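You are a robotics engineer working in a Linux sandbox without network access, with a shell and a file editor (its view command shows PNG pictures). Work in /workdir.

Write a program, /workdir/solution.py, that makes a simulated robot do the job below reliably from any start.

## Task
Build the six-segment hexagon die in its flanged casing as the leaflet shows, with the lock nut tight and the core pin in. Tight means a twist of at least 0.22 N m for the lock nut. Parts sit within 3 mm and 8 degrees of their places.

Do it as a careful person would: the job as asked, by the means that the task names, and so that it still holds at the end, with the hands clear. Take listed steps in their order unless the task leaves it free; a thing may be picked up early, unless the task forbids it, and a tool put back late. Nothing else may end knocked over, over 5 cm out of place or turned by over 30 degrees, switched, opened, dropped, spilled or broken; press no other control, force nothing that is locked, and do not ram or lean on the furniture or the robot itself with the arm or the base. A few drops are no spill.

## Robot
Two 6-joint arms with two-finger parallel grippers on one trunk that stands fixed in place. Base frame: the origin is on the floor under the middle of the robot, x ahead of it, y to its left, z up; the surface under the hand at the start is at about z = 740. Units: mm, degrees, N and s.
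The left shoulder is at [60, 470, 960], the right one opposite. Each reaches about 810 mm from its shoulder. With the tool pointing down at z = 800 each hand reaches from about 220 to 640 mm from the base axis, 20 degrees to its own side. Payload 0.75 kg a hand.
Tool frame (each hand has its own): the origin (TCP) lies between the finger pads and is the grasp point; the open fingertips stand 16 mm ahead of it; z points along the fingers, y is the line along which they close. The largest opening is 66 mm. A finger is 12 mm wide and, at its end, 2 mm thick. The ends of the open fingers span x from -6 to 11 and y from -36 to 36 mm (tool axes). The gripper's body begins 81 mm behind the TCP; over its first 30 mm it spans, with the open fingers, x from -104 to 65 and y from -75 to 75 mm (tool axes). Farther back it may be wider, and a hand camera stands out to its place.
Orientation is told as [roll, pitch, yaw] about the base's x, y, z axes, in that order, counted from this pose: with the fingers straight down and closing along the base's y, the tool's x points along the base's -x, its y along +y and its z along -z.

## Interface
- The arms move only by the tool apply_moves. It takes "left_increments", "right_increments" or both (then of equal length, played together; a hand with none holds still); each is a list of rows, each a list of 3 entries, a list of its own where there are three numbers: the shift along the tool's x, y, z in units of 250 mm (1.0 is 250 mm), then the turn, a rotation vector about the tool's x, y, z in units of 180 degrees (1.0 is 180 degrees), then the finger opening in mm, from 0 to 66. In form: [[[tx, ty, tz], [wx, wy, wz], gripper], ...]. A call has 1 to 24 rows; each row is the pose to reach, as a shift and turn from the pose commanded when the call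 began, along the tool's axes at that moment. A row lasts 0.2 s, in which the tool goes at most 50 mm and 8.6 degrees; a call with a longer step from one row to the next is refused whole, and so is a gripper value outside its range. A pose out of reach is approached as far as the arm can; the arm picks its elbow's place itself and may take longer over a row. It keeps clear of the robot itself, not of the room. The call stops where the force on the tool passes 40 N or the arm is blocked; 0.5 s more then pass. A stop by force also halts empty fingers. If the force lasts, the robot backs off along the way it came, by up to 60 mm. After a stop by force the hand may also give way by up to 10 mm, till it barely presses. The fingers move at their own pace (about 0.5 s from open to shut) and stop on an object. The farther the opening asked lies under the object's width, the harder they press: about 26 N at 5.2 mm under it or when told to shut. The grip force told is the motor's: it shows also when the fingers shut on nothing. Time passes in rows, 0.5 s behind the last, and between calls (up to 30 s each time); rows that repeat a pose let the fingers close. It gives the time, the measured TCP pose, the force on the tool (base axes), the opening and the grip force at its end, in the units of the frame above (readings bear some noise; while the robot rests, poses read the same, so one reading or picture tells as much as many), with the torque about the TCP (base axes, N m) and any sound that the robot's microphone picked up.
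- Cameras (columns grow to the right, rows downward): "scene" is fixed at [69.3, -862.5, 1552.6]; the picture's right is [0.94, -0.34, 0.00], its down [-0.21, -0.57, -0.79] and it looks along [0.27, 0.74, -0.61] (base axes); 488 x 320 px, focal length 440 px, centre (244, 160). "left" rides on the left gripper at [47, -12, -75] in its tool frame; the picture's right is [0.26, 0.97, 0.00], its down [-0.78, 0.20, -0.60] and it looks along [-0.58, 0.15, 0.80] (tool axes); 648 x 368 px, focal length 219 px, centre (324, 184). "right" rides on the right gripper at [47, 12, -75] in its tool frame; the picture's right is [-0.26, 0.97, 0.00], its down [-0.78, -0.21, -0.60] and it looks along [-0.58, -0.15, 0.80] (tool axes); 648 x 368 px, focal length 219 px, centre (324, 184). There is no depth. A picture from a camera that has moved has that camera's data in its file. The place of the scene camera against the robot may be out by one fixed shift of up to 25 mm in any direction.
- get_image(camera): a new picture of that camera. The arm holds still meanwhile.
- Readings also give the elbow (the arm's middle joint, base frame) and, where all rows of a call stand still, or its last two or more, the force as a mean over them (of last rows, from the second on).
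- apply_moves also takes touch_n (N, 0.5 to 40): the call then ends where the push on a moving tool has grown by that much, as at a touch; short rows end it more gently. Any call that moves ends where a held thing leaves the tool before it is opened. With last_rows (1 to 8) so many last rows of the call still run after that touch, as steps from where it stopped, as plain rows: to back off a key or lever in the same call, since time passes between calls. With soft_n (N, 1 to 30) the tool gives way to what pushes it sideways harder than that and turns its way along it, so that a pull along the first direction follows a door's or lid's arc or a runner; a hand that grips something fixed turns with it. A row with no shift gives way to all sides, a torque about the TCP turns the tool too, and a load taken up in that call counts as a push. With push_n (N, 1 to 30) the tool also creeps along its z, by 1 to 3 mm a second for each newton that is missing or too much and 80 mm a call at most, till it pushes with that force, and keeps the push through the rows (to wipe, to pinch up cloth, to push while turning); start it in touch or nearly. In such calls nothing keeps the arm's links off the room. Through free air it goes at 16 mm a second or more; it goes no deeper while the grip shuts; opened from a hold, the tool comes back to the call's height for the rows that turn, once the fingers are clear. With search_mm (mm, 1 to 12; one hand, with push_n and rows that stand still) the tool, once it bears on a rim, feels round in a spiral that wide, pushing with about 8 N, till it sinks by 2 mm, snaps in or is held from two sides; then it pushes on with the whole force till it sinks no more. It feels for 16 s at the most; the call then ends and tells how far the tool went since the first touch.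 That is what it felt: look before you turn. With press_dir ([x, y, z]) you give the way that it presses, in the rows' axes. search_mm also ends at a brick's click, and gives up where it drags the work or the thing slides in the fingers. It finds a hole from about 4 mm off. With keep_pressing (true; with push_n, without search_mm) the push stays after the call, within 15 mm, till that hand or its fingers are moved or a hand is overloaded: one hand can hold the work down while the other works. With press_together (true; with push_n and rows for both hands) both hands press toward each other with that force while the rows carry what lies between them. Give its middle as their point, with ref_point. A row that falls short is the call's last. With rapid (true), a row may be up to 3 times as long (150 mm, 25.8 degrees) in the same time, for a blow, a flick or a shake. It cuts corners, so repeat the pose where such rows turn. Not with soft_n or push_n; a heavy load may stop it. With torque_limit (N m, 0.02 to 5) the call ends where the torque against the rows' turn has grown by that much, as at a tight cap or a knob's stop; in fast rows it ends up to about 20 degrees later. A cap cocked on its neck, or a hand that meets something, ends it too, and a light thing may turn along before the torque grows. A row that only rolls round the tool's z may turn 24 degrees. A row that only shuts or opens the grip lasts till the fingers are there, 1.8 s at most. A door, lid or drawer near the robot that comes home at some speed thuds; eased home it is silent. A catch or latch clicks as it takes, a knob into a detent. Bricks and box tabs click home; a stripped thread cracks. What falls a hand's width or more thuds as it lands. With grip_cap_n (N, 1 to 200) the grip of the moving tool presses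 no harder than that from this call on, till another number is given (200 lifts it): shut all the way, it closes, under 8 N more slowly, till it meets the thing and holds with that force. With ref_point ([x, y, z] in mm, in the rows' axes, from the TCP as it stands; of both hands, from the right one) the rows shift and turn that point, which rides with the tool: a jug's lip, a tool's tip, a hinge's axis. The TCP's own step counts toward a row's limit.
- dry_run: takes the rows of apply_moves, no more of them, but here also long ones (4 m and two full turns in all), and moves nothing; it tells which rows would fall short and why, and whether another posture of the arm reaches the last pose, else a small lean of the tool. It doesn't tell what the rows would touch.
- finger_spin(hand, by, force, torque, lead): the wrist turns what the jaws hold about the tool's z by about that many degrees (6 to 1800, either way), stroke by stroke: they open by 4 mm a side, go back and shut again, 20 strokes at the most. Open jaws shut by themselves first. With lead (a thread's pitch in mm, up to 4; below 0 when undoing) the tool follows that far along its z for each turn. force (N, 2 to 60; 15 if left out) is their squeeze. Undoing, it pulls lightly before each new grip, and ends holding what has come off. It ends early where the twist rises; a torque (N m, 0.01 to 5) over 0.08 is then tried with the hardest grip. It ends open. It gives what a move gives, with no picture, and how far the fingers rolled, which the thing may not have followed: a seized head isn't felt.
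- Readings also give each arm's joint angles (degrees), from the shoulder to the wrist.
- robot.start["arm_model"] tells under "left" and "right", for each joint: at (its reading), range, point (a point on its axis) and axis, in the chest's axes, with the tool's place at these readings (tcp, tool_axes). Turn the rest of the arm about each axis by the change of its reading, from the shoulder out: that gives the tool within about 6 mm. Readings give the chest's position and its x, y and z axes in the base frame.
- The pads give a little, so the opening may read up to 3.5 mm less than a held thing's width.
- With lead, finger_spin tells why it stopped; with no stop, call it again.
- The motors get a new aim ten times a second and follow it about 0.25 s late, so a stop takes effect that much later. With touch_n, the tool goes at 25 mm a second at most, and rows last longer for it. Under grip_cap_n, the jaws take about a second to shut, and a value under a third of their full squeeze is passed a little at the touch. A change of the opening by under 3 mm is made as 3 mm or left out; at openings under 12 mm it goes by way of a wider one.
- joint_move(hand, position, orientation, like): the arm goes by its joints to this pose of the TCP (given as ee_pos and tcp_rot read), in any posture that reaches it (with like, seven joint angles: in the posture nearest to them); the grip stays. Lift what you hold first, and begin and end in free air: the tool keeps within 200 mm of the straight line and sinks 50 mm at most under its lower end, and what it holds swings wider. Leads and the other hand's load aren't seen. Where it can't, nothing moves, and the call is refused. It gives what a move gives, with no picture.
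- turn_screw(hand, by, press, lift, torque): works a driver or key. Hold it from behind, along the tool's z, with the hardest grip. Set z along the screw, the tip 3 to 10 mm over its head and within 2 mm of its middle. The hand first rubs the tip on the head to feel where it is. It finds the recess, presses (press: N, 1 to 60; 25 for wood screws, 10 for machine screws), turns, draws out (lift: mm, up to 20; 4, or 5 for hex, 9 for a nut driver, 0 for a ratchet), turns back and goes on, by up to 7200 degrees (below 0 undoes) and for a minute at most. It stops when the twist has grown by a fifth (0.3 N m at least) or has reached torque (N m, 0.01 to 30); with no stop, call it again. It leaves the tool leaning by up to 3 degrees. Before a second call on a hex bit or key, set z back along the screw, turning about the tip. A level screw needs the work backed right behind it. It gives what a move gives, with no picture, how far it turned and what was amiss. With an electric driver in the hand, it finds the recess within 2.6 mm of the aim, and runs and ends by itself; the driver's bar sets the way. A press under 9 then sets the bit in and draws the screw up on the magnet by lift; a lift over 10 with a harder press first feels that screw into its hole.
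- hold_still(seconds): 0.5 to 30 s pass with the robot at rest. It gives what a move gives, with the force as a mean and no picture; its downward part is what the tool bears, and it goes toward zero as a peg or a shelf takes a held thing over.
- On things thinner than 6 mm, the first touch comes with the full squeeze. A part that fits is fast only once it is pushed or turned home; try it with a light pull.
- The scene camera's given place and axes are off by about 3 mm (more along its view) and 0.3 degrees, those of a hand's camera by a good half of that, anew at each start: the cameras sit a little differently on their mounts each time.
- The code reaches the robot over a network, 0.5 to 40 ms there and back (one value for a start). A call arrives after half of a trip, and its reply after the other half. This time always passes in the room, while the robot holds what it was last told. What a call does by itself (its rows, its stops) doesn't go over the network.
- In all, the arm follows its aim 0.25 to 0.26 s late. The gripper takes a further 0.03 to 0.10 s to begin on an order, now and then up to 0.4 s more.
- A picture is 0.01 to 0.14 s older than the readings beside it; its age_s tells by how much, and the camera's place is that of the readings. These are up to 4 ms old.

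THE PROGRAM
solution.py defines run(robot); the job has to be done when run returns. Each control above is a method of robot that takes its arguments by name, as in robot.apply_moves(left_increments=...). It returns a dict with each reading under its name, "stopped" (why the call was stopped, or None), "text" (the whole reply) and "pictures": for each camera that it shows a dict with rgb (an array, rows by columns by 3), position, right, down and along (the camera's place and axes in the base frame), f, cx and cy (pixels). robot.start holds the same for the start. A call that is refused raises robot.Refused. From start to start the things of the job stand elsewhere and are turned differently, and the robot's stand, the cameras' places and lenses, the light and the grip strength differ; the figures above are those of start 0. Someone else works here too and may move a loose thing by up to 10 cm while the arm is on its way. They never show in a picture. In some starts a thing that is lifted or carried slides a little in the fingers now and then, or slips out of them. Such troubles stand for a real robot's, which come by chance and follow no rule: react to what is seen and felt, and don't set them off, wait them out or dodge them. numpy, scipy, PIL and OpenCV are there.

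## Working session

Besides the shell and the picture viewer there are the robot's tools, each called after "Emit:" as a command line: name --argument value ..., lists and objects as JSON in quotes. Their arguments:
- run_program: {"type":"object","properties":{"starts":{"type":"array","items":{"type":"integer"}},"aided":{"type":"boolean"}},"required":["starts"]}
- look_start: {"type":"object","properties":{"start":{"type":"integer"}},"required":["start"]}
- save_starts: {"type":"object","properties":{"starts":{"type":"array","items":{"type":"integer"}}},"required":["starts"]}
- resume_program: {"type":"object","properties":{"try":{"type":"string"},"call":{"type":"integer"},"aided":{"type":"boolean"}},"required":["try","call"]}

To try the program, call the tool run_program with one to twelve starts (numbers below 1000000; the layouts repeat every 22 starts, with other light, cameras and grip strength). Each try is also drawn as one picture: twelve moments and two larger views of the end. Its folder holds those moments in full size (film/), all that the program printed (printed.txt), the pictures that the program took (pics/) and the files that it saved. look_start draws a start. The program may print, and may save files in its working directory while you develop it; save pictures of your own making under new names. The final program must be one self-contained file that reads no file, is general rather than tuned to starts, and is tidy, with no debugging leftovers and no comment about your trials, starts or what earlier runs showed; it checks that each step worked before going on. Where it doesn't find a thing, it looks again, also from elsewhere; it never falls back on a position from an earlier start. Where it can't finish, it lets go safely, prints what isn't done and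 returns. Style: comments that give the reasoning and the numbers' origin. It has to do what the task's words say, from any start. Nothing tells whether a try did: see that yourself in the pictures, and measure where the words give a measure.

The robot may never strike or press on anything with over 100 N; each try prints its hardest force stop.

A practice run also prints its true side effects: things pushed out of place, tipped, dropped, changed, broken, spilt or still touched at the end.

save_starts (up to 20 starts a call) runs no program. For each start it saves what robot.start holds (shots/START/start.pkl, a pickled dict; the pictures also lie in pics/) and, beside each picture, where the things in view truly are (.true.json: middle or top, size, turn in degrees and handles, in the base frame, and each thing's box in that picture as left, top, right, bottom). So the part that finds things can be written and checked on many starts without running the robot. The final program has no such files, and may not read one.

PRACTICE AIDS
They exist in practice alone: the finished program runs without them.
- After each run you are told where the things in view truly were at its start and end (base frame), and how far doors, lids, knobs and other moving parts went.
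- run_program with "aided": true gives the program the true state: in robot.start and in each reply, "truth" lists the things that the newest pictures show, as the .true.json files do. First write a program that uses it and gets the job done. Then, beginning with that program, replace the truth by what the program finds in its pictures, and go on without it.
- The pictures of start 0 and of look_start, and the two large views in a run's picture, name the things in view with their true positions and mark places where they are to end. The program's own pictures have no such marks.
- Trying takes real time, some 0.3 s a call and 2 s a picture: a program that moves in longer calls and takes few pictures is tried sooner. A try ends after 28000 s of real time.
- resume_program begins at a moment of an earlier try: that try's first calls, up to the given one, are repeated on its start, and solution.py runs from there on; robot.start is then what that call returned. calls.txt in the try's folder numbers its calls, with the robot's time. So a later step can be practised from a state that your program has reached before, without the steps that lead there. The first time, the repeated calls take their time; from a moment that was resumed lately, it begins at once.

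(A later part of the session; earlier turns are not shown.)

```bash
cd /workdir && cat src/60_grips.py src/70_bench.py
```

```text
# ---------------------------------------------------------------------------- grips

def box(x, y, z):
    return np.array([[a, b, c] for a in x for b in y for c in z], float)


PAD = np.array([3.5, 0, 12])        # the point of the tool frame that the fingertips close on
# The gripper's body as the other hand's camera shows it: the fingers' rail, the camera, and a bracket.
BODY = [box((-22, 32), (-76, 76), (-81, -130)),
        np.array([[x, y, z] for x, z in ((30, -81), (47, -72), (66, -84), (66, -120), (30, -120)) for y in (-30, 30)], float),
        box((-105, -20), (-28, 28), (-100, -150))]
# For each part: the directions that the fingers may close along, the width there, the heights of the
# holds for carrying, that of the hold for building, and the most that the tool may lean in building.
# Ejector and segment are built in held so high that the fingers stay above what is in the casing already.
HOLDS = {
    "casing": (range(0, 180, 15), 50, [31.5], 31.5, 0),
    "ejector": (range(0, 180, 60), 13, [27, 38], 33, 20),
    "segment": ([0], 12, [20, 27], 26.8, 10),
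    "ring": (range(0, 180, 15), 49, [10.5], 10.5, 10),
    "nut": (range(0, 180, 15), 58, [18], 18, 0),
    "pin": ([90], 12, [61], 61, 55),
}
# A part that rests awry is taken by either end or at its middle, whichever stands clear.
AWRY_HOLDS = {"ejector": [19, 5, 33], "segment": [14, 4, 24], "ring": [8, 4, 12], "nut": [18, 9], "pin": [60]}
WEIGHTS = {"ejector": .4, "segment": .7, "ring": .7, "nut": 2.5, "pin": .3}     # N, from their volumes


def pinch(point, closing, lean, pad=PAD):
    """The tool's pose that closes on a point along this heading."""
    R = tool_axes(closing + 90, lean)
    return pose(point - R @ pad, R)


class Grip:
    """A way to hold a part: the tool's pose in the part's frame, the width between the pads, and
    the openings before and in the grip."""

    def __init__(self, tool, width, cost, room=16, shut=0):
        self.tool, self.width, self.cost = tool, width, cost
        self.opening, self.shut = min(round(width) + room, 66), shut


def grips(thing, purpose):
    """All grips to "build" with, "carry" or "slide" a part as it rests. A leaning tool reaches farther."""
    directions, width, heights, height, most = HOLDS[thing.kind]
    to_build = purpose == "build"
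    if lies(thing.pose()) and not thing.awry:
        return lying_grips(thing, purpose == "slide") if thing.kind == "pin" or not to_build else []
    ways = [(np.zeros(3), closing, width, 0) for closing in directions]
    if thing.kind == "segment" and not to_build:        # by one flank and the edge across from it
        ways += [(np.array([1.4, 2.65 * side, 0]), 60 * side, 18.4, .5) for side in (1, -1)]
    if thing.kind == "ejector" and not to_build:        # across its corners
        ways += [(np.zeros(3), closing + 30, 14.5, 1.5) for closing in directions]
    if thing.awry:                      # from any side; among other things, with the very tips and little room
        return [Grip(pinch(point + z * UP, closing + flip, lean, PAD + 2.5 * UP * thing.perched), width, cost + .5 * bool(k), 9)
                for point, closing, width, cost in ways for flip in (0, 180) for lean in range(0, 360, 10)
                for k, z in enumerate(AWRY_HOLDS[thing.kind])]
    pad = PAD * [thing.kind != "nut", 1, 1]     # the nut must be on the axis that the wrist rolls about
    return [Grip(pinch(point + z * UP, closing + flip, lean, pad), width, cost + abs(lean) / 12 + k)
            for point, closing, width, cost in ways for flip in (0, 180)
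            for k, z in enumerate([height] if to_build else heights)
            for lean in (range(-most, most + 1, 5) if to_build else range(-60, 61, 5))]


def lying_grips(thing, to_slide):
    """Level pinches with the fingertips close to the table. As the tool swings over, a pinch across
    the part stands it up, and one on its two ends rolls it. A segment squirts out of the first kind
    unless it lies on its inner face, with its widest edges on top; half shut, it will do for sliding."""
    T, shape, ways, found = thing.pose(), thing.shape, [], []
    axis = heading(T[:3, 2])
    across = thing.corners() @ about(2, axis)[:, 1]
    if thing.kind != "segment" or T[2, 0] > .9:
        ways.append((apply(T, (shape.height - 8) * UP), axis + 90, np.ptp(across), 0))
    elif to_slide:
        aside = (across.max() + across.min()) / 2 - thing.middle() @ about(2, axis)[:, 1]
        ways.append((thing.middle() + aside * about(2, axis)[:, 1], axis + 90, np.ptp(across) - 1, np.ptp(across) - 5))
    if thing.kind != "pin":
        ways.append((thing.middle(), axis, shape.height, 0))
    for point, closing, width, shut in ways:
        for flip in (0, 180):
            for lean in range(-55, 56, 5):
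                tool = pinch(point, closing + flip, lean)
                tool = raised(tool, TABLE + 1.3 - apply(tool, FEELER)[:, 2].min())
                found.append(Grip(inverse(T) @ tool, width, abs(lean) / 60, 12, shut))
    return found


def gripper(opening):
    """The gripper's convex pieces, as corners in the tool frame; the fingers come last."""
    return BODY + [on_finger(hull, side, opening) for hull in (FINGER_ROOT, FEELER) for side in (1, -1)]


@functools.lru_cache
def gripper_faces(opening):
    return [ConvexHull(piece).equations for piece in gripper(opening)]


# ---------------------------------------------------------------------------- looking round

# Where the left hand takes the first pictures (x, y, z, yaw, lean); the right one mirrors it.
# Together they show each spot of the bench about five times, and the postures differ a lot,
# since that is what shows the arm's errors.
SURVEY = [(280, 320, 905, -80, 0), (420, 260, 930, 0, 5), (500, 150, 910, 60, -8), (410, 160, 910, 10, -10),
          (450, 120, 900, 5, 28), (435, 10, 900, -40, 42), (310, 10, 900, -85, -5), (280, 10, 900, -25, -5),
          (290, 150, 920, 0, -12)]
TALLEST = 72.0                      # the standing core pin; the kits beside the mat are no taller
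# Shares of a part's edges that must show: to be found from afar, from close by, and to be still there.
SURE, SEEN, THERE = .56, .42, .28


class Bench:
    """The work place as the robot knows it: looking, searching and getting about."""

    def __init__(self, robot):
        self.robot = robot
        self.arms = [Arm(robot, "left"), Arm(robot, "right")]
        self.scene = Scene(self.arms)
        self.mat = self.leaflet = None
        self.lost = []                  # parts that are not where they were thought to be
        self.busy = set(self.arms)      # the arms that are not parked
        self.mirages = []               # what looked like a part from afar and was none
        self.misses = []                # the tool's poses in grips that failed

    def look(self, arm):
        return View(arm, self.robot.get_image(camera=arm.name)["pictures"][arm.name])

    # -- getting about

    def tops(self, a, b, within):
        """Height of the tallest thing near the line from a to b."""
        top = TABLE + TALLEST * any(p[2] < TABLE + 120 and inside(self.mat, p) < -10 for p in (a, b))
        for thing in self.scene.things:
            if not isinstance(thing.parent, Arm) and off_line(thing.middle(), a, b) < within + thing.shape.radius:
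                top = max(top, thing.corners()[:, 2].max())
        return top

    def over(self, arm, T, top):
        """T, raised till the hand and what it holds clear this height, and drawn in to be in reach."""
        points = np.concatenate(gripper(arm.grip) + [apply(t.local, t.shape.hull) for t in [arm.held] if t])
        lift = max(top + 16 - apply(T, points)[:, 2].min(), 0)
        inward = (arm.shoulder - T[:3, 3]) * [1, 1, 0]
        for back in range(0, 120, 6):
            high = pose(lift * UP + back * inward / norm(inward)) @ T
            if arm.joints_for(high, 8) is not None:
                return high
        raise Trouble("out of the %s arm's reach" % arm.name)

    def travel(self, arm, T):
        """Up, across and down to T, with the other arm out of the way."""
        for other in self.busy - {arm}:
            self.park(other)
        self.busy.add(arm)
        now = arm.true_pose()
        top = self.tops(now[:3, 3], T[:3, 3], 75)
        for extra in range(0, 121, 15):     # as low as the gripper's body allows all along the way
            stops = [self.over(arm, P, top + extra) for P in (now, T)]
            way = [arm.true_pose(q) for q in arm.line(*map(arm.joints_for, stops))]
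            if all(self.clearance(P, arm.grip, arm.held) > 12 for P in way):
                break
        for stop in stops + [T]:
            if norm(arm.miss(stop)) > (1 if stop is T else 6):
                arm.move(stop, 120 if arm.held else 200)

    def park(self, arm):
        """The hand waits high up at its own side."""
        if arm.true_pose()[2, 3] < TABLE + 120:
            arm.move(self.over(arm, arm.true_pose(), TABLE + 90))
        arm.move(pose([260, arm.side * 430, 1000], tool_axes(0)))
        self.busy.discard(arm)

    def clearance(self, T, opening, but):
        """The gap between the gripper at T and the table, the leaflet and all things `but` one.
        The fingertips may come right down to the table."""
        pieces = [apply(T, piece) for piece in gripper(opening)]
        body = np.concatenate(pieces[:-2])
        gap = body[:, 2].min() - TABLE if pieces[-1][:, 2].min() > TABLE else 0
        if self.leaflet is not None:
            gap = min(gap, leaflet_gap(self.leaflet, np.concatenate(pieces)).min() - 5)
            off_mat = body[inside(self.mat, body) < -40]
            gap = min(gap, off_mat[:, 2].min(initial=np.inf) - TABLE - TALLEST + 10)
        points = [apply(inverse(T) @ t.pose(), t.shape.skin) for t in self.scene.things
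                  if t is not but and not isinstance(t.parent, Arm) and norm(t.middle() - T[:3, 3]) < 260]
        for faces in gripper_faces(opening) if points and gap > 0 else []:
            gap = min(gap, (np.concatenate(points) @ faces[:, :3].T + faces[:, 3]).max(1).min())
        return gap

    # -- looking

    def look_from(self, arm, T):
        self.travel(arm, T)
        if arm.grip < 66 and not arm.held:
            arm.fingers(66)
        return self.look(arm)

    def survey(self, shift=0):
        poses = [(arm, pose([x - shift, arm.side * (y + shift), z], tool_axes(arm.side * (yaw + shift), lean)))
                 for arm in self.arms for x, y, z, yaw, lean in SURVEY]
        return [self.look_from(arm, T) for arm, T in poses if arm.joints_for(T, 10) is not None]

    def get_bearings(self):
        """Takes the first pictures; finds the cameras' mounts, the arms' errors and the parts."""
        for arm in self.arms:
            arm.resync()
            self.park(arm)
        views = self.survey()
        for arm in self.arms:
            fit_mount(arm, [view for view in views if view.arm is arm])
            fit_green(arm, [view for view in views if view.arm is arm])
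        spots = self.scene.rough_out(views)
        self.mat, self.leaflet = find_mat(views)
        # The parts that stand free settle the arms' errors. The rest are then easier to see.
        windows = [(spot[:2] - 12, spot[:2] + 12, False, 1) for spot in spots]
        for groups in ([windows], [windows, [(*BENCH, False)]]):
            self.scene = Scene(self.arms)
            for group in groups:
                finds = [find for window in group for find in self.candidates(views, *window)]
                for score, kind, T in sorted(finds, key=lambda find: -find[0]):
                    if score > .22 and self.is_news(kind, T):
                        self.scene.add(Thing(kind, T))
            self.scene.adjust(views, self.scene.things, (3, 2.5, 2, 1.6, 1.3, 1, .7, .7))
        self.scene.things = [thing for thing in self.scene.things if self.scene.support(views, thing) > SURE]
        self.mat, self.leaflet = find_mat(views)
        self.take_stock(views, *BENCH)

    def missing(self):
        return [kind for kind, count in WANTED.items() if len(self.scene.of_kind(kind)) < count]

    def is_news(self, kind, T):
        """Whether such a part is missing, and there is room for it at T."""
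        find = Thing(kind, T)
        points = np.r_[find.corners(), [find.middle()]]
        in_block = kind == "pin" and not lies(T)
        for thing in self.scene.things:
            if thing.parent is None and not (in_block and thing.kind == "block") and (
                    inside(outline_of(thing.corners()), points).max() > 3 or inside(outline_of(points), thing.middle()) > 0):
                return False
        known = any(kind == other and norm(find.middle() - place) < 8 for other, place in self.mirages)
        return kind in self.missing() and not known and leaflet_gap(self.leaflet, T[None, :3, 3])[0] > 5

    def candidates(self, views, low, high, lying, keep=6):
        """Matches (score, kind, pose) for the missing parts, standing or lying, within a rectangle."""
        found = []
        for kind in self.missing():
            shape, lift = SHAPES[kind], PIN_FOOT * (kind == "pin")
            for rest in LYING.get(kind, []) if lying else [pose(lift * UP)]:
                hidden = SHAPES["block"].height if lift and not lying else 0
                for score, T in sweep(views, shape, rest, low, high, hidden, keep + WANTED[kind] * (keep > 1)):
                    # Brass in the shade may look dark, but steel never looks yellow.
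                    brass = brassiness(views, shape, T) > .4
                    found.append((score - .08 * (brass != (kind in BRASS)) * (1 + brass), kind, T))
        return found

    def take_stock(self, views, low, high):
        """Looks into the likeliest matches for the missing parts; most parts stand, so those come first."""
        finds = []
        for lying, least, keep in ((False, .3, 6), (True, .17, 30)):       # any long edge matches a lying part
            finds = sorted(finds + self.candidates(views, low, high, lying, keep), key=lambda find: -find[0])
            for score, kind, T in [find for find in finds if self.is_news(*find[1:])][:6 + keep]:
                if score > least and self.is_news(kind, T):
                    self.inspect(views, self.scene.add(Thing(kind, T)))
        for pin in self.scene.of_kind("pin"):
            if pin.parent is None and not lies(pin.local) and not self.scene.of_kind("block"):
                self.find_block(views, pin)

    def find_block(self, views, pin):
        """The block is only in the way. The pin stands 21 mm off its middle."""
        shape, foot = SHAPES["block"], pin.local[:3, 3] * [1, 1, 0] + TABLE * UP
        poses = [pose(foot, about(2, yaw)) @ pose([-21, 0, 0]) for yaw in range(0, 360, 3)]
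        scores = match(views, shape, poses, grid((-2, -2), (2, 2), 1).reshape(-1, 3)).max(1)
        self.scene.adjust(views, [self.scene.add(Thing("block", poses[scores.argmax()]))], fresh=False)

    def inspect(self, views, thing):
        """Keeps a find if these pictures leave no doubt; else closer ones tell what is there, if anything."""
        self.scene.adjust(views, [thing], fresh=False)
        support, place = self.scene.support(views, thing), thing.middle()
        if support > SURE and thing.local[2, 2] > .9:
            return
        close = self.look_at(place, 75, (0, 50, -50)) if support > .3 else []
        self.scene.things.remove(thing)
        finds = [find for lying in (False, True) for find in self.candidates(close, place[:2] - 15, place[:2] + 15, lying, 1)]
        for _, kind, T in sorted(finds, key=lambda find: -find[0])[:1]:
            if self.is_news(kind, T):
                find = self.scene.add(Thing(kind, T))
                if self.confirm(close, find) > SEEN:
                    return
                self.scene.things.remove(find)
        self.mirages.append((thing.kind, place))

    def look_at(self, point, distance, sides):
        """Pictures of a point from about this far before the fingers, from several sides."""
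        views = []
        arm = min(self.arms, key=lambda arm: norm(point - arm.shoulder) + 40 * (arm not in self.busy) + 150 * bool(arm.held))
        for side in sides:
            for lean in range(0, 61, 10):
                outward = heading(point - arm.shoulder)
                R = about(2, outward) @ about(1, -lean) @ about(2, -side * arm.side * np.sign(outward * arm.side + .1)) @ DOWN
                T = pose(point + 20 * UP - distance * R[:, 2], R)
                if arm.joints_for(T, 15) is not None and self.clearance(T, 66, None) > 12:
                    views.append(self.look_from(arm, T))
                    break
        return views

    def confirm(self, views, thing):
        """Fits a thing on the table to close pictures, and gives its support. A segment looks much the same
        when it is turned by 120 degrees or lies on another face, and the nut and a lying pin end for end.
        So those poses are tried too."""
        place, rests = thing.middle()[:2], ([np.eye(4)] + LYING["segment"]) * (thing.kind == "segment")
        others = [T for rest in rests for _, T in sweep(views, thing.shape, rest, place - 9, place + 9, keep=1)]
        if thing.kind == "nut":
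            others = [upended(thing)]
        elif thing.kind == "pin" and lies(thing.local):
            others = [spun(thing.local, thing.middle(), 180)]
        # An upturned nut shows all the edges of an upright one and more, so it wins a draw.
        margin = -.03 if thing.kind == "nut" and not thing.awry else .08
        return self.scene.track(views, thing, [1.5, 1.5, 0, 0, 0, 3], others=others, margin=margin)

    def forget(self, thing):
        """A part is not where it was thought to be. The casing is kept for the sake of what is in it."""
        self.lost.append((thing.kind, thing.middle() * [1, 1, 0] + TABLE * UP))
        if thing.kind != "casing":
            block = self.scene.of_kind("block") * (thing.kind == "pin" and thing.parent is None and not lies(thing.local))
            self.scene.things = [t for t in self.scene.things if t not in [thing] + block]

    def search(self, kind, views, low, high):
        """Whether a part that has been moved, dropped or overlooked turns up in these pictures."""
        self.mirages = []
        if kind == "casing" and kind not in self.missing():
            return self.find_casing(views, low, high)
        self.scene.adjust(views, self.scene.things)
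        self.take_stock(views, np.maximum(low, BENCH[0]), np.minimum(high, BENCH[1]))
        return kind not in self.missing()

    def find_perched(self, kind, base, likely):
        """Looks for a dropped part on, in and against another thing, and at some `likely` poses.
        Gives it if it is there."""
        known = self.scene.family(base)
        views = self.look_at(base.middle(), 70, (0, 60, -60, 120))
        if len(views) < 2:
            return None
        self.scene.adjust(views, known)
        for view in views:
            for other in known:
                view.blank(*self.scene.project(view, other, *self.scene.in_sight(view, other))[:2])
        thing, fits = self.scene.add(Thing(kind, pose())), []
        for T in perches(views, thing.shape, known) + likely:
            self.scene.put(thing, T, spread=PERCHED)
            self.scene.adjust(views, [thing], CLOSE, fresh=False)
            fits.append((self.scene.support(views, thing), thing.local))
        support, T = max(fits, key=lambda fit: fit[0])
        self.scene.put(thing, T, spread=PERCHED)
        thing.perched = True
        if support > SURE:
            return thing
        self.scene.things.remove(thing)

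    def find_casing(self, views, low, high):
        """Finds the casing again. Of its two ways round, that nearer to the last one is taken."""
        casing = self.scene.of_kind("casing")[0]
        before = casing.local
        for _, T in sweep(views, casing.shape, np.eye(4), low, high, keep=2):
            self.scene.put(casing, T @ pose(R=about(2, 180 * (T[:3, 0] @ before[:3, 0] < 0))))
            close = self.look_at(casing.middle(), 90, (0, 50))
            if close and self.confirm(close, casing) > SEEN:
                return True
        self.scene.put(casing, before)
        return False
```

```bash
cd /workdir && cat src/80_hands.py
```

```text
# ---------------------------------------------------------------------------- picking and placing

IN_HAND = np.array([.9, .3, 1.2, .6, 1.5, .6])     # the pads fix all but two shifts and one turn
SLIDING = np.array([.4, .05, .8, .1, 1, .1])        # what may change between two pictures
SEATED = np.array([.4, .4, .2, .8, .8, 1.5])        # a part's play in its seat
# Strains: comfortable, the most for building, and the most for taking a part. Towards full stretch, 606,
# the joints' play moves the hand by 5 mm.
COMFORT, LIMIT, STRETCH = 555, 566, 594


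class Hands(Bench):
    """Taking parts up, seeing how they sit in the fingers, and setting them down."""

    def ease(self, arm, T):
        """How comfortably the arm works at these poses and just above: 0 at best, infinite if it can't."""
        q, strain = arm.readings(T)
        cost = (np.maximum(strain - COMFORT, 0) / 25) ** 2 + np.maximum(np.abs(q[..., 5]) - 60, 0) / 100
        cost = cost + np.maximum(24 - q[..., 4], 0) / 6     # a straight wrist has to swing far for a small move
        wrist = T[..., :2, 3] - arm.links[2] * T[..., :2, 2]
        cost = cost + np.maximum(260 - norm(wrist, axis=-1), 0) / 20        # the trunk is near
        steep = T[..., 2, 2] < -.48     # flatter than 61 degrees, the gripper's body is on the table
        return np.where(steep & (np.maximum(strain, arm.readings(raised(T, 35))[1]) < STRETCH), cost, np.inf)

    def plan(self, thing, places, purpose):
        """The best (cost, arm, grip, place) to bring a thing to a place, or None.
        `places` gives, for each arm that may do it, poses and their costs."""
        choices, best = grips(thing, purpose), (np.inf,)
        tools = np.array([grip.tool for grip in choices]).reshape(-1, 4, 4)
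        takes = thing.pose() @ tools
        tried = sum(4 * (norm((takes - T) * [30, 30, 30, 1], axis=(1, 2)) < 15) for T in self.misses)
        for arm, (poses, costs) in places.items():
            take = np.maximum(self.ease(arm, takes), self.ease(arm, self.stand_off(takes))) + tried
            take += [grip.cost + .3 * (arm not in self.busy) for grip in choices]
            fit = np.flatnonzero(take < np.inf)
            totals = take[fit, None] + self.ease(arm, poses @ tools[fit, None]) + costs
            for i in np.argsort(totals.min(1, initial=np.inf))[:150]:
                grip, T = choices[fit[i]], takes[fit[i]]
                if totals[i].min(initial=np.inf) >= best[0]:
                    break
                gap = min(self.clearance(P, grip.opening, thing) for P in (T, self.stand_off(T)))
                for k in np.argsort(totals[i])[:20 * (gap > (1 if thing.perched else 3))]:
                    cost = totals[i, k] + max(12 - gap, 0) / 5
                    if cost < best[0] and (purpose == "build" or self.clearance(poses[k] @ grip.tool, grip.opening, thing) > 8):
                        best = cost, arm, grip, poses[k]
        return best if best[0] < np.inf else None

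    @staticmethod
    def stand_off(T, distance=38):
        """Before and above a grip, where the camera has the part in full view."""
        return raised(T @ pose([0, 0, -distance * .8]), distance * .2)

    def grasp(self, arm, thing, grip):
        """Closes the fingers on a thing, after two close looks at it."""
        self.misses.append(thing.pose() @ grip.tool)        # until it has worked
        self.travel(arm, self.stand_off(thing.pose() @ grip.tool))
        arm.fingers(grip.opening)
        for distance in (38, 20):
            arm.settle(self.stand_off(thing.pose() @ grip.tool, distance), 2.5, 2)
            self.behold(arm, thing)
            if norm(arm.miss(thing.pose() @ grip.tool)[3:]) > 25:
                raise Trouble("the %s is turned otherwise than it seemed" % thing.kind)
        T = thing.pose() @ grip.tool
        arm.settle(self.stand_off(T, 14), 1.5, 2)
        arm.move(T, 30, free=False)
        if norm(arm.miss(T)[:3]) < 5:       # else a finger has landed on something
            arm.settle(T, .9, 5)
        there = norm(arm.miss(T)[:3]) < 3.5
        if there:
            arm.fingers(grip.shut)
        if not there or abs(arm.opening + 1.5 - grip.width) > 3:     # the pads give by 1.5 mm
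            if there:
                self.forget(thing)
            arm.fingers(grip.opening)
            arm.move(self.stand_off(T), 60, free=False)
            raise Trouble("the fingers did not get round the " + thing.kind)
        self.misses.pop()

    @staticmethod
    def haul(arm, shift):
        """Drags what the hand holds. The soft arm trails its aim, so the aim goes on by as much, then eases off."""
        goal = pose(shift) @ arm.true_pose()
        arm.move(goal, 30, free=False)
        arm.move(pose(arm.miss(goal)[:3] * [1, 1, 0]) @ goal, 30, free=False)
        arm.move(arm.true_pose(), 20, free=False)

    def slide(self, arm, thing, grip, place):
        """Takes a thing along the table to a place."""
        self.grasp(arm, thing, grip)
        local = inverse(arm.true_pose()) @ thing.local
        try:
            self.haul(arm, (place - thing.local)[:3, 3] + UP * (2 if thing.kind == "casing" else .5))
        finally:
            self.scene.put(thing, resting(thing.kind, arm.true_pose() @ local))
            arm.fingers(grip.opening)
        self.withdraw(arm, thing)

    def withdraw(self, arm, thing):
        arm.move(self.over(arm, self.stand_off(arm.true_pose()), TABLE), 60, free=False)
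        self.behold(arm, thing)

    def pick(self, arm, thing, grip):
        self.grasp(arm, thing, grip)
        T = thing.pose() @ grip.tool
        self.attach(arm, thing, grip)
        arm.move(raised(T, 28), 50, free=thing.kind != "pin")

    def behold(self, arm, thing):
        if self.confirm([self.look(arm)], thing) < THERE:
            self.forget(thing)
            raise Trouble("the %s is not where it was" % thing.kind)

    def attach(self, arm, thing, grip):
        """The closing pads centre the part and turn it parallel to them."""
        slip = pose_step(pose(-PAD) @ inverse(arm.true_pose()) @ thing.pose() @ grip.tool @ pose(PAD))
        local = pose(PAD) @ step_pose(slip * [1, 0, 1, 0, 1, 0]) @ pose(-PAD) @ inverse(grip.tool)
        self.scene.put(thing, local, arm, IN_HAND, pose(PAD))
        arm.held, arm.width, thing.perched = thing, arm.opening, False
        arm.doubt[:, 0, 0] += (SAG * WEIGHTS[thing.kind] / 25) ** 2

    def check_hold(self, arm):
        if arm.held and arm.opening < arm.width - 3:
            raise Trouble("the %s has slipped out" % arm.held.kind)

    def fit_held(self, view, margin=0.0):
        """Finds how the part sits in the fingers now. Many poses along the line of sight look alike,
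        so the likeliest counts: no change, or else a slide the way its weight pulls.
        Where other edges lie behind the part, a change has to show by some `margin`."""
        arm, thing = view.arm, view.arm.held
        self.check_hold(arm)
        down = -view.tool[2, :3] * [1, 0, 1]
        down /= norm(down)
        along, across = grid((-4.9, -4.2), (12, 4.2), .7).reshape(-1, 3).T[:2]
        slides = np.outer(along, down) + np.outer(across, np.cross(down, [0, 1, 0]))
        angles = np.arange(-20, 21, 2.0)
        turned = [pose(PAD, about(1, a)) @ pose(-PAD) @ thing.local for a in angles]
        scores = match([view], thing.shape, [view.tool @ T for T in turned], slides @ view.tool[:3, :3].T, -np.inf)
        scores -= np.maximum(.008 * along, -.015 * along) + .02 * np.abs(across) + .006 * np.abs(angles[:, None])
        k, i = np.unravel_index(scores.argmax(), scores.shape)
        if scores[k, i] >= scores[angles == 0, norm(slides, axis=1) < .8].max() + margin:
            self.scene.revise(thing, pose(slides[i]) @ turned[k], SLIDING, pose(PAD))
            self.scene.adjust([view], [thing], CLOSE)

    def examine(self, arm, goal):
        """On the way to a goal, looks at the held part where there is bare mat behind it."""
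        now, hull = arm.true_pose()[:3, 3], apply(arm.held.local, arm.held.shape.hull[::5])
        goal = self.over(arm, goal, TABLE + 40)
        tools = np.array([pose(shift) @ goal for shift in grid((-150, -150), (150, 150), 25).reshape(-1, 3)])
        eye, points = apply(goal, arm.mount[:3, 3]), apply(goal, hull)
        behind = np.concatenate([eye + (points - eye) * (TABLE + z - eye[2]) / (points[:, 2:] - eye[2]) for z in (0, 30)])
        behind = behind + (tools - goal)[:, None, :3, 3]
        gap = inside(self.mat, behind)
        for thing in self.scene.things:
            if thing.parent is None:
                gap = np.minimum(gap, -inside(outline_of(thing.corners()), behind))
        way = norm(tools[:, :3, 3] - now, axis=1) + 1.5 * norm(tools[:, :3, 3] - goal[:3, 3], axis=1)
        costs = self.ease(arm, tools) + way / 100 + np.maximum(15 - gap.min(1), 0) / 4
        for T in tools[np.argsort(costs)][:np.isfinite(costs).sum()]:
            T = self.over(arm, T, self.tops(T[:3, 3], T[:3, 3], 75))
            if self.clearance(T, arm.grip, arm.held) > 12:
                self.travel(arm, T)
                break
        self.fit_held(self.look(arm))

    def release(self, arm, local, parent=None, play=16):
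        """Opens the fingers by `play`; the part is then expected at `local`."""
        thing, arm.held = arm.held, None
        self.scene.put(thing, local, parent, SEATED if parent else ON_TABLE)
        arm.doubt[:, 0, 0] += (SAG * WEIGHTS[thing.kind] / 25) ** 2
        arm.fingers(min(arm.opening + 1.5 + play, 66))

    def set_down(self, arm, place):
        """Puts the held part on the table."""
        thing = arm.held

        def tool(height):
            return raised(place, height) @ inverse(thing.local)

        self.travel(arm, tool(15))
        view = self.look(arm)
        self.fit_held(view)
        self.scene.adjust([view], [t for t in self.scene.things if t is not thing and norm(t.middle() - thing.middle()) < 160])
        arm.move(tool(6), 40)
        arm.settle(tool(6), 2, 2)
        for depth in (1.5, 4, 7):       # till the table holds the hand up
            arm.move(tool(-depth), 20, free=False)
            if arm.miss(tool(-depth))[2] < -1.2:
                break
        self.check_hold(arm)
        arm.move(arm.true_pose(), 20, free=False)
        thing.seat = None
        self.release(arm, resting(thing.kind, thing.pose()))
        self.withdraw(arm, thing)

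    def free_spots(self, thing, room):
        """Points of the mat that have this much room round them."""
        spots = grid((240, -320), (560, 340), 12).reshape(-1, 3) + TABLE * UP
        gap = inside(self.mat, spots) + room - thing.shape.radius + 8
        for other in self.scene.things:
            if other is not thing and other.parent is None:
                gap = np.minimum(gap, -inside(outline_of(other.corners()), spots))
        return spots[gap > room], gap[gap > room] - room

    def strain(self, arm, points, height=55):
        """The arm's strain with the fingers upright over these points."""
        T = np.tile(pose(R=tool_axes(0)), np.shape(points)[:-1] + (1, 1))
        T[..., :3, 3] = points * [1, 1, 0] + (TABLE + height) * UP
        return np.minimum(arm.readings(T)[1], 606) + np.maximum(norm(T[..., :3, 3] - arm.shoulder, axis=-1) - 630, 0)
```

```bash
cd /workdir && sed -n 1,270p src/90_job.py
```

```text
# ---------------------------------------------------------------------------- the job

THREAD_START, NUT_HOME, PITCH = 32.0, 26.0, 2.0     # the nut's foot where the thread takes and when tight
# Where each part is put in the casing (height of its foot), in the leaflet's order.
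SEATS = {"ejector": HOLE_FLOOR, "segment": POCKET_FLOOR, "ring": BOSS_TOP, "nut": THREAD_START, "pin": HOLE_FLOOR}
LANE = 53.0                         # the flange's radius and 7 mm
DIE_TOP = 50.0                      # of the seated segments and the ring
TWIST, LEAST_TWIST = .29, .24       # N m: aimed at, and accepted; the task asks for 0.22
MOST_TROUBLES = 30
# A part's way in, as heights in the casing: where its foot is clear of all, the rim it has to pass, and
# the floor for the fingertips. Then how far outward of its seat it comes down, how far it is swayed
# if it catches, and by how much the fingers open.
WAY_IN = {
    "ejector": (BOSS_TOP - 8, POCKET_FLOOR, BOSS_TOP + 1.5, 0, 3, 8),
    "segment": (DIE_TOP, BOSS_TOP, DIE_TOP + .3, 7, 2, 5),
    "ring": (DIE_TOP, DIE_TOP, BOSS_TOP + 1.5, 0, 3, 12),
    "nut": (DIE_TOP, DIE_TOP, 0, 0, 0, 12),
    "pin": (56, 46, 56, 0, 0, 12),
}
# How to put down a part that can't be stood up yet, and the cost of that. A segment comes nearer to
# standing on its inner face; let go on a sharp edge, it falls onto a flank.
LAID = {"ejector": [(LYING["ejector"][0], 6)],
        "segment": [(LYING["segment"][0], 6), (laid("segment", 10.6, 90), 14)],
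        "nut": [(laid("nut", 29, roll), 10) for roll in (0, 180)],
        "pin": [(laid("pin", height, roll, tilt), cost) for roll in (0, 180)
                for height, tilt, cost in ((4.9, 86.8, 6), (20, 60, 30))]}


class Job(Hands):
    """The leaflet's steps."""

    def __init__(self, robot):
        super().__init__(robot)
        self.surveys = 0
        self.twist = 0.0                # that the lock nut has been seen to bear
        self.idle = [.07]               # torque readings while it ran freely: the wrist's own friction

    @property
    def casing(self):
        return self.scene.of_kind("casing")[0]

    def loose(self, kind):
        return [thing for thing in self.scene.of_kind(kind) if thing.parent is None]

    def built(self, kind):
        return [thing for thing in self.scene.of_kind(kind) if isinstance(thing.parent, Thing)]

    def to_do(self):
        steps = [kind for kind in SEATS if len(self.built(kind)) < WANTED[kind]]
        if self.twist < LEAST_TWIST:
            steps.insert(len(steps) - ("pin" in steps), "tight nut")
        return steps

    def seats(self, kind, anywhere=False):
        """The poses in the casing that the next part of this kind may take."""
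        if kind != "segment":
            return [pose(SEATS[kind] * UP, about(2, yaw)) for yaw in range(0, 360, SHAPES[kind].period or 20)]
        seats = [pose(SEATS[kind] * UP, about(2, yaw)) @ pose([SEGMENT_SEAT, 0, 0]) for yaw in range(0, 360, 60)]
        taken = [any(norm((t.local - seat)[:2, 3]) < 6 for t in self.built(kind)) for seat in seats]
        # Next to one that is in, so that only the last goes between two others.
        return [seat for k, seat in enumerate(seats) if not taken[k] and (
            anywhere or not any(taken) or taken[k - 1] or taken[(k + 1) % 6])]

    def builders(self):
        """The arms that reach the casing well enough to build in it."""
        strains = [self.strain(arm, self.casing.middle(), 70) for arm in self.arms]
        return [arm for arm, strain in zip(self.arms, strains) if strain <= max(LIMIT, min(strains))]

    def best_plan(self, things, places, purpose):
        """The cheapest (thing, arm, grip, place), or None. Either end of a lying part may become
        its top, and any side of the standing pin its front."""
        plans = []
        for thing in things:
            T = thing.local
            if thing.kind == "pin":
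                alike = [T @ pose(R=about(2, yaw)) for yaw in range(10, 180, 10) if thing.perched or not lies(T)]
            else:
                alike = [upended(thing)] * bool(T[2, 2] < .95 and thing.kind != "nut")
            for thing.local in [T] + alike:
                plan = self.plan(thing, places, purpose)
                plans += [(plan[0], thing, thing.local, plan[1:])] if plan else []
            thing.local = T
        if plans:
            _, thing, T, plan = min(plans, key=lambda plan: plan[0])
            if T is not thing.local:
                self.scene.put(thing, T)
            return (thing, *plan)

    # -- making ready

    def good_spots(self, arm, thing, lying, allowed):
        """A few (spot, cost) to put a part. It should be well inside the mat, with room round it, where
        a builder can take it upright. Lying, it needs room for a leaning gripper, and reach from all sides."""
        spots, gaps = self.free_spots(thing, thing.shape.radius + 14)
        strain = np.min([self.strain(builder, spots) for builder in self.builders()], axis=0)
        own, way = self.strain(arm, spots), norm((spots - thing.middle())[:, :2], axis=1)
        cost = np.maximum(strain - COMFORT + 10, 0) / 12 + 8 * (strain > STRETCH - 14) + np.maximum(own - COMFORT, 0) / 40
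        cost += np.maximum(25 - gaps, 0) / 15 + np.maximum(70 - inside(self.mat, spots), 0) / 30 + way / 300
        cost += lying * (np.maximum(own - 470, 0) / 40 + np.maximum(60 - gaps, 0) / 20)
        usable, best = allowed(spots) & ((way > 25) | (thing.parent is arm)), []
        for spot, cost in sorted(zip(spots[usable], cost[usable]), key=lambda pair: pair[1]):
            if len(best) < 10 and all(norm(spot - other) > 20 for other, _ in best):
                best.append((spot, cost))
        return best

    def stations(self, arm, thing, allowed=lambda spots: True):
        """Poses to put a part down in, and their costs."""
        rests = [(np.eye(4), 0)] * (thing.kind != "pin")
        if lies(thing.pose()) or thing.awry or thing.parent or thing.kind == "pin":
            rests += LAID.get(thing.kind, [])
        places, costs = [], []
        for rest, extra in rests:
            for spot, cost in self.good_spots(arm, thing, lies(rest), allowed):
                shoulder = min((builder.shoulder for builder in self.builders()), key=lambda point: norm(point - spot))
                for yaw in range(0, 360, 20):
                    # To be stood up, a part is taken from its top end, so that should face the arm.
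                    askew = abs(wrap(yaw - heading(shoulder - spot), 360 if thing.kind in ("pin", "nut") else 180))
                    places.append(raised(standing(*spot[:2], yaw) @ rest, 3 * lies(rest)))
                    costs.append(cost + extra + lies(rest) * askew / 40)
        return np.reshape(places, (-1, 4, 4)), np.array(costs)

    def carry(self, thing, allowed):
        """Takes a part to a better place or posture, if there is a way."""
        plan = self.best_plan([thing], {arm: self.stations(arm, thing, allowed) for arm in self.arms}, "carry")
        if plan:
            _, arm, grip, place = plan
            self.pick(arm, thing, grip)
            self.set_down(arm, place)
        return bool(plan)

    def drag(self, thing, allowed):
        """Slides a lying part out of a corner to where there is room to turn it, if there is a way."""
        here = thing.middle() * [1, 1, 0] + TABLE * UP
        rims = np.concatenate([apply(t.local, t.shape.points[::6]) for t in self.scene.things if t.parent is None and t is not thing])
        needed = np.minimum(norm((rims - here)[:, :2], axis=1) - 3, thing.shape.radius + 10)

        def open_way(spots):
            return allowed(spots) & (norm(spots - here, axis=1) < 130) & (off_line(rims, here, spots[:, None]) > needed).all(1)

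        places = {}
        for arm in self.arms:
            spots = self.good_spots(arm, thing, True, open_way)
            places[arm] = np.reshape([pose(spot - here) @ thing.local for spot, _ in spots], (-1, 4, 4)), [c for _, c in spots]
        plan = self.plan(thing, places, "slide")
        if plan:
            self.slide(plan[1], thing, *plan[2:])
        return bool(plan)

    def shift(self, things, allowed=lambda spots: True):
        """Moves the first of these parts that can be moved. If none can, a neighbour makes room."""
        near = [t for t in self.scene.things if t.kind in SEATS and t.parent is None and t not in things
                and norm(t.middle() - things[0].middle()) < 110]
        near.sort(key=lambda t: norm(t.middle() - things[0].middle()) + 100 * (t.kind == "pin"))
        for thing in things + near:
            if self.carry(thing, allowed) or lies(thing.local) and not thing.awry and self.drag(thing, allowed):
                return True
        raise Trouble("no way to take hold of the " + things[0].kind)

    def place_casing(self, for_both=False):
        """Step 1: the casing has to stand where an upright hand reaches it. It is too heavy to lift, so it is
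        slid there, once the parts in its way have been moved. If the way is free, it may later be slid
        to where both hands reach it, so that parts need not be passed across. Tells if there was a way."""
        casing, here = self.casing, self.casing.local[:3, 3]
        spots = grid((290, -320), (560, 340), 10).reshape(-1, 3) + TABLE * UP
        strain = np.sort([self.strain(arm, spots, 70) for arm in self.arms], axis=0)[int(for_both)]
        cost = norm(spots - here, axis=1) / 60 + np.maximum(strain - COMFORT + 15, 0) / 8
        cost += 100 * ((strain > LIMIT - 8) | (inside(self.mat, spots) < 50))
        in_way = {}
        for thing in self.scene.things:
            if thing.parent is None and thing is not casing:
                rim = apply(thing.local, thing.shape.points[::8])[:, None]
                in_way[thing] = (off_line(rim, here, spots) < np.minimum(LANE, off_line(rim, here, here) - 1)).any(0)
                cost += in_way[thing] * (100 if for_both or thing.kind in ("block", "pin") else 2)
                cost += np.maximum(LANE + 20 - off_line(rim, spots, spots).min(0), 0) / 20
        best = cost.argmin()
        blockers = [thing for thing in in_way if in_way[thing][best]]
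        if cost[best] > 100:
            return False
        if blockers:
            return self.shift(blockers, lambda free: off_line(free, here, spots[best]) > LANE + blockers[0].shape.radius + 12)
        if self.built("nut"):
            self.slide_die(spots[best] - here)
            return True
        place = pose(spots[best] - here) @ casing.local
        plan = self.plan(casing, dict.fromkeys(self.arms, (place[None], np.zeros(1))), "slide")
        if plan:
            self.slide(plan[1], casing, *plan[2:])
        return bool(plan)

    # -- building

    def tool_for(self, arm, seat, height, outward=0.0):
        """The tool's pose that holds the part over its seat, with its foot at this height in the casing."""
        T = self.casing.pose() @ seat @ pose([outward, 0, height - seat[2, 3]]) @ inverse(arm.held.local)
        if arm.held.shape.period == 0:      # a round part's own turn is of no account
            axis = self.casing.pose() @ pose(height * UP)
            T = axis @ pose(R=about(2, wrap(arm.yaw - heading(T[:3, 1])))) @ inverse(axis) @ T
        return T

    def sight(self, arm, turn=8):
        """One picture gives both the part in the fingers and the casing, so the arm's errors drop out."""
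        view, casing = self.look(arm), self.casing
        if arm.held:
            self.fit_held(view, .06)
        for thing in self.scene.things:
            if thing.parent is casing:
                self.scene.put(thing, thing.seat, casing, SEATED + [0, 0, .8 * (thing.kind == "nut"), 0, 0, 0])
        if self.scene.track([view], casing, [.7, .7, 0, 0, 0, 1], turn) < THERE:
            self.forget(casing)
            raise Trouble("the casing is not where it was")
        return view

    def sink(self, arm, T, sway=0.0):
        """Lowers the part to T. Where it lands on a rim, it is rubbed round lightly till it drops in.
        The soft arm skids outward as it presses, so the aim leads the tool by as much as it lagged before."""
        aim, turns = T, np.arange(1, 13) * 2 * np.pi / 10
        arm.move(T, 15, free=False)
        for radius in (.8, 1.4, 2, 2.6, 1.4):
            self.check_hold(arm)
            short, lag = -arm.miss(T)[2], arm.miss(aim)[:3]
            if short < 2:
                return True
            if lag[2] > -2:
                aim, radius = T, 0
            else:                       # 5 mm below the touch, the arm presses with about 3 N
                aim = pose(short * UP + np.clip(lag * 5 / -lag[2], -5, 4)) @ T
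            path = [pose(radius * np.array([np.cos(a), np.sin(a), 0])) @ aim @ pose(R=about(2, sway * np.sin(2.5 * a)))
                    for a in turns if radius] + [aim] * 2
            arm.follow([q for q in map(arm.joints_for, path) if q is not None], free=False)
        return -arm.miss(T)[2] < 2

    def insert(self, arm, seat, clear, rim, floor, outward, sway):
        """Leads the part in from the height `clear` over the `rim`, till it is home or the fingertips
        are down at `floor`."""
        arm.yaw = heading((self.casing.pose() @ seat @ inverse(arm.held.local))[:3, 1])
        for _ in range(4):
            self.examine(arm, self.tool_for(arm, seat, clear + 10, outward))
            self.travel(arm, self.tool_for(arm, seat, clear + 10, outward))
            self.sight(arm)
            arm.move(self.tool_for(arm, seat, clear + 4, outward), 30)
            self.sight(arm)
            tip = apply(inverse(arm.held.local), FEELER[:2])[:, 2].min()
            end = max(seat[2, 3] + 1, floor - tip)
            if outward:
                arm.settle(self.tool_for(arm, seat, clear + 4, outward), 1.5)
                arm.move(self.tool_for(arm, seat, rim + 3, outward), 30, free=False)
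                arm.move(self.tool_for(arm, seat, rim + 3, -.5), 15, free=False)
                arm.settle(self.tool_for(arm, seat, rim + 3, -.5), 1.6, 2, free=False)
            else:
                arm.settle(self.tool_for(arm, seat, rim + 3), .7, 4)
            if self.sink(arm, self.tool_for(arm, seat, max(end, rim - 6)), sway) and (
                    end >= rim - 6 or self.sink(arm, self.tool_for(arm, seat, end), sway)):
                return
            arm.move(self.tool_for(arm, seat, rim + 3), 20, free=False)
            arm.move(self.tool_for(arm, seat, clear + 8, outward), 30, free=False)
        arm.held.seat = None
        raise Trouble("the %s does not go in" % arm.held.kind)

    def let_go(self, arm, play):
        self.release(arm, arm.held.seat, self.casing, play)
        arm.move(raised(arm.true_pose(), 22), 40, free=False)

    def over_seat(self, arm, seat, height):
        """The upright tool, as it would hold a segment in this seat, with the fingertips at this height."""
        T = self.casing.pose() @ seat
        tools = [pinch(apply(T, (height - POCKET_FLOOR) * UP), heading(T[:3, 0]) + flip, 0, FEELER[:2].mean(0)) for flip in (0, 180)]
        return min(tools, key=lambda T: abs(arm.readings(T)[0][5] - arm.q[5]) + 999 * (arm.joints_for(T) is None))
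```

```bash
cd /workdir && sed -n 271,520p src/90_job.py
```

```text
    def feel(self, arm, seat):
        """Presses on a segment's seat with the shut fingers, and tells how far what is in it stands proud.
        A segment that is wedged drops home when it is rubbed."""
        def tool(height):
            return self.over_seat(arm, seat @ pose([1, 0, 0]), DIE_TOP + height)

        if norm(arm.miss(tool(20))[:3]) > 15:
            self.travel(arm, tool(25))
            self.sight(arm)
        arm.fingers(0)
        arm.move(tool(10), 40, free=False)
        arm.settle(tool(10), 1.5, 2)
        for _ in range(3):
            arm.move(tool(-5), 20, free=False)
            proud = -arm.miss(tool(0))[2]
            if proud < 1.8:
                break
            self.sink(arm, tool(0), 6)
        arm.move(tool(20), 40, free=False)
        return proud

    def check_segment(self, arm, thing):
        """A segment that stays wedged is drawn out again, to be put in anew."""
        proud = self.feel(arm, thing.seat)
        if proud < -2.7:
            self.forget(thing)
            raise Trouble("the segment is not in its seat")
        if proud > 4:
            T = self.over_seat(arm, thing.seat, DIE_TOP + max(proud - 7, .5))
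            self.scene.put(thing, raised(thing.seat, proud), self.casing, SEATED)
            arm.fingers(22)
            arm.move(T, 20, free=False)
            arm.fingers(0)
            self.attach(arm, thing, Grip(inverse(thing.pose()) @ T, 12, 0))
            arm.width = HOLDS["segment"][1] - 1.3
            arm.move(raised(T, 36 - proud), 20, free=False)
            raise Trouble("the segment was wedged")

    def shows_in_seat(self, arm, thing, least):
        arm.fingers(max(arm.grip, 45))
        return self.scene.support([self.sight(arm)], thing) > least

    def build(self, kind):
        """Takes up a part of this kind to build it in, or else brings one to where that can be done from."""
        seats = np.array([self.casing.pose() @ seat for seat in self.seats(kind)])
        things = sorted(self.loose(kind), key=lambda t: (not lies(t.local), norm(t.middle() - self.casing.middle())))
        plan = self.best_plan(things, dict.fromkeys(self.builders(), (seats, np.zeros(len(seats)))), "build")
        if plan is None:
            others = [arm for arm in self.arms if arm not in self.builders()]
            across = any(self.strain(arm, t.middle()) < self.strain(self.builders()[0], t.middle()) for arm in others for t in things)
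            return across and self.place_casing(for_both=True) or self.shift(things)
        thing, arm, grip, place = plan
        seat = inverse(self.casing.pose()) @ place
        self.pick(arm, thing, grip)
        thing.seat = seat
        self.build_in(arm, thing)

    def build_in(self, arm, thing):
        *heights, play = WAY_IN[thing.kind]
        self.insert(arm, thing.seat, *heights)
        self.let_go(arm, play)
        if thing.kind == "segment":
            self.check_segment(arm, thing)
        elif not self.shows_in_seat(arm, thing, THERE):
            self.forget(thing)
            raise Trouble("the %s is not in its seat" % thing.kind)

    def fell_on(self, kind, near):
        """Whether a lost part turns up on one of the larger things near by. It may have dropped into its seat."""
        bases = [t for t in self.scene.things if t.parent is None and t.kind in ("casing", "block", "nut", "ring")]
        for base in sorted(bases, key=lambda t: norm(t.middle() - near))[:2]:
            seats = self.seats(kind, anywhere=True) if base.kind == "casing" and kind == self.to_do()[0] else []
            poses = [base.pose() @ seat for seat in seats[:1 if kind in ("nut", "pin") else 6]]
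            thing = norm(base.middle() - near) < base.shape.radius + 50 and self.find_perched(kind, base, poses)
            for seat, T in zip(seats, poses) if thing else []:
                if norm(apply(T, thing.shape.middle) - thing.middle()) < 2.5 and abs(thing.local[2, 2]) > .99:
                    thing.seat, thing.perched = seat, False
                    self.scene.put(thing, seat, base, SEATED)
                    if kind == "segment":
                        self.check_segment(self.builders()[0], thing)
                    break
            if thing:
                return True
        return False

    # -- the lock nut

    def grip_nut(self, arm, nut, roll):
        """Takes the nut on the wrist's axis, with the wrist at this angle."""
        def tool():
            T = self.casing.pose() @ pose((nut.seat[2, 3] + HOLDS["nut"][3] + PAD[2]) * UP, DOWN)
            return T @ pose(R=about(2, roll - arm.readings(T)[0][5]))

        arm.fingers(66)
        if norm(arm.miss(tool())[:3]) > 6:
            self.travel(arm, raised(tool(), 24))
            self.sight(arm)
            arm.settle(raised(tool(), 24), 1.5)
        arm.move(tool(), 60, free=False)
        arm.settle(tool(), .8, 4)
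        arm.fingers(0)
        if abs(arm.opening + 1 - HOLDS["nut"][1]) > 3:
            raise Trouble("the fingers did not get round the nut")

    def leave_nut(self, arm, nut, turned):
        """Lets go without turning back. The casing has gone with the hand, and may have turned."""
        self.scene.put(self.casing, pose((arm.true_pose()[:3, 3] - nut.middle()) * [1, 1, 0]) @ self.casing.local)
        arm.fingers(66)
        arm.resync()
        nut.seat = pose(np.clip(nut.seat[2, 3] - PITCH * turned / 360, NUT_HOME, THREAD_START) * UP)
        self.sight(arm, 40)

    def screw(self):
        """Runs the nut down stroke by stroke till the torque rises, then tightens it."""
        nut = self.built("nut")[0]
        arm = min(self.builders(), key=lambda arm: arm not in self.busy)
        for _ in range(9):              # it takes five
            self.grip_nut(arm, nut, -114)
            torque = arm.roll(228, 12, push_n=6, torque_limit=.15)
            stiff = torque is None or torque > .25
            self.idle += [torque] * (not stiff)
            self.leave_nut(arm, nut, arm.q[5] + 114)
            if stiff and nut.local[2, 3] < NUT_HOME + 1.5:
                return self.tighten(arm, nut)
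            if stiff:                   # a cocked nut is backed off, to take the thread anew
                self.grip_nut(arm, nut, 114)
                arm.roll(-228, 12, push_n=4)
                self.leave_nut(arm, nut, -228)
        raise Trouble("the nut does not go down")

    def tighten(self, arm, nut):
        """Only the table's friction holds the casing: 0.19 N m, and 0.011 more for each newton of push.
        But the push also eats into the pads' hold; 0.3 of the grip's force leaves enough for the twist.
        No stop on torque is used here, since the wrist swings back after one and loosens the nut."""
        twists = []
        for _ in range(3):
            self.grip_nut(arm, nut, -60)
            push = float(np.clip(.3 * arm.reply[arm.name + "_grasp_force"], 6, 10))
            twists += [(arm.roll(by, 2, push_n=push) or 0) - np.median(self.idle) for by in (18, 8)]
            self.twist = np.mean(sorted(twists)[-2:])       # one reading is only good to 0.03
            self.leave_nut(arm, nut, 0)
            if self.twist > TWIST:
                break
        if self.twist < LEAST_TWIST:
            raise Trouble("the nut is not tight")

    def slide_die(self, shift):
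        """With the nut on, the casing is slid by the nut. That may loosen it, so it is tightened anew."""
        nut, arm = self.built("nut")[0], self.builders()[0]
        self.grip_nut(arm, nut, 0)
        self.twist = 0.0
        try:
            self.haul(arm, shift + 2 * UP)
        finally:
            self.leave_nut(arm, nut, 0)
        self.tighten(arm, nut)

    # -- the whole

    def seek(self, kind, near=None):
        """Looks for a part: first round where it was, then all over the bench from ever new viewpoints."""
        if near is not None and (self.search(kind, self.look_at(near, 190, (0, 55, -55)), near[:2] - 140, near[:2] + 140)
                                 or kind != "casing" and self.fell_on(kind, near)):
            return
        self.surveys += 1
        if not self.search(kind, self.survey((0, 25, -15, 12)[self.surveys % 4]), *BENCH):
            raise Trouble("can't find the " + kind)

    def free_hand(self, arm):
        """Puts a part that is still held on the table, in any way that the present grip allows."""
        thing = arm.held
        arm.move(self.over(arm, arm.true_pose(), self.tops(thing.middle(), thing.middle(), 30)), 40, free=False)
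        self.fit_held(self.look(arm))
        places, costs = self.stations(arm, thing)
        costs = costs + self.ease(arm, places @ inverse(thing.local))
        for k in np.argsort(costs)[:np.isfinite(costs).sum()]:
            if self.clearance(places[k] @ inverse(thing.local), min(round(arm.width) + 18, 66), thing) > 8:
                return self.set_down(arm, places[k])
        raise Trouble("no place to put the %s down" % thing.kind)

    def check_hands(self):
        """After a trouble: notes a part that has left the fingers, and opens fingers that hold nothing."""
        for arm in self.arms:
            if arm.held and arm.opening < arm.width - 3:
                self.forget(arm.held)
                arm.held = None
            if arm.grip < 10 and not arm.held:
                arm.fingers(min(arm.opening + 16, 66))
                arm.resync()
        return next((arm for arm in self.arms if arm.held), None)

    def step(self, troubles):
        """Does what comes next. Each step starts from what is known then, so any may be tried again."""
        holder, step = self.check_hands(), self.to_do()[0]
        if holder and (holder.held.seat is None or troubles > 2 or self.lost and holder.held.kind == "nut"):
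            self.free_hand(holder)
        elif self.lost:
            self.seek(*self.lost.pop())
        elif holder:
            self.build_in(holder, holder.held)
        elif any(thing.awry for thing in self.scene.things):
            self.shift([thing for thing in self.scene.things if thing.awry])
        elif "casing" in self.missing():
            self.seek("casing")
        elif step == "tight nut":
            self.screw()
        elif not self.loose(step):
            self.seek(step)
        elif self.strain(self.builders()[0], self.casing.middle(), 70) < LIMIT + 10 * (step != "ejector") or not self.place_casing():
            self.build(step)

    def leave(self):
        """Puts down what is still held, and lifts the hands clear."""
        def rise(arm):
            arm.move(self.over(arm, arm.true_pose(), TABLE + 180))

        for action in [self.free_hand] * 2 + [rise] * 2:
            for arm in list(self.busy):
                try:
                    if self.check_hands() is arm or action is rise:
                        action(arm)
                except Trouble as trouble:
                    print("Trouble:", trouble)

    def run(self):
        troubles = in_a_row = 0
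        for _ in range(90):             # a job without troubles takes 12 to 22 steps
            if not self.to_do() or in_a_row > 5 or troubles > MOST_TROUBLES:
                break
            try:
                self.step(in_a_row) if self.leaflet is not None else self.get_bearings()
                in_a_row = 0
            except Trouble as trouble:
                troubles, in_a_row = troubles + 1, in_a_row + 1
                print("Trouble:", trouble)
        self.leave()
        print("Not done: " + ", ".join(self.to_do()) if self.to_do() else
              "The die is built; the nut bore %.2f N m." % self.twist)


def run(robot):
    Job(robot).run()
```

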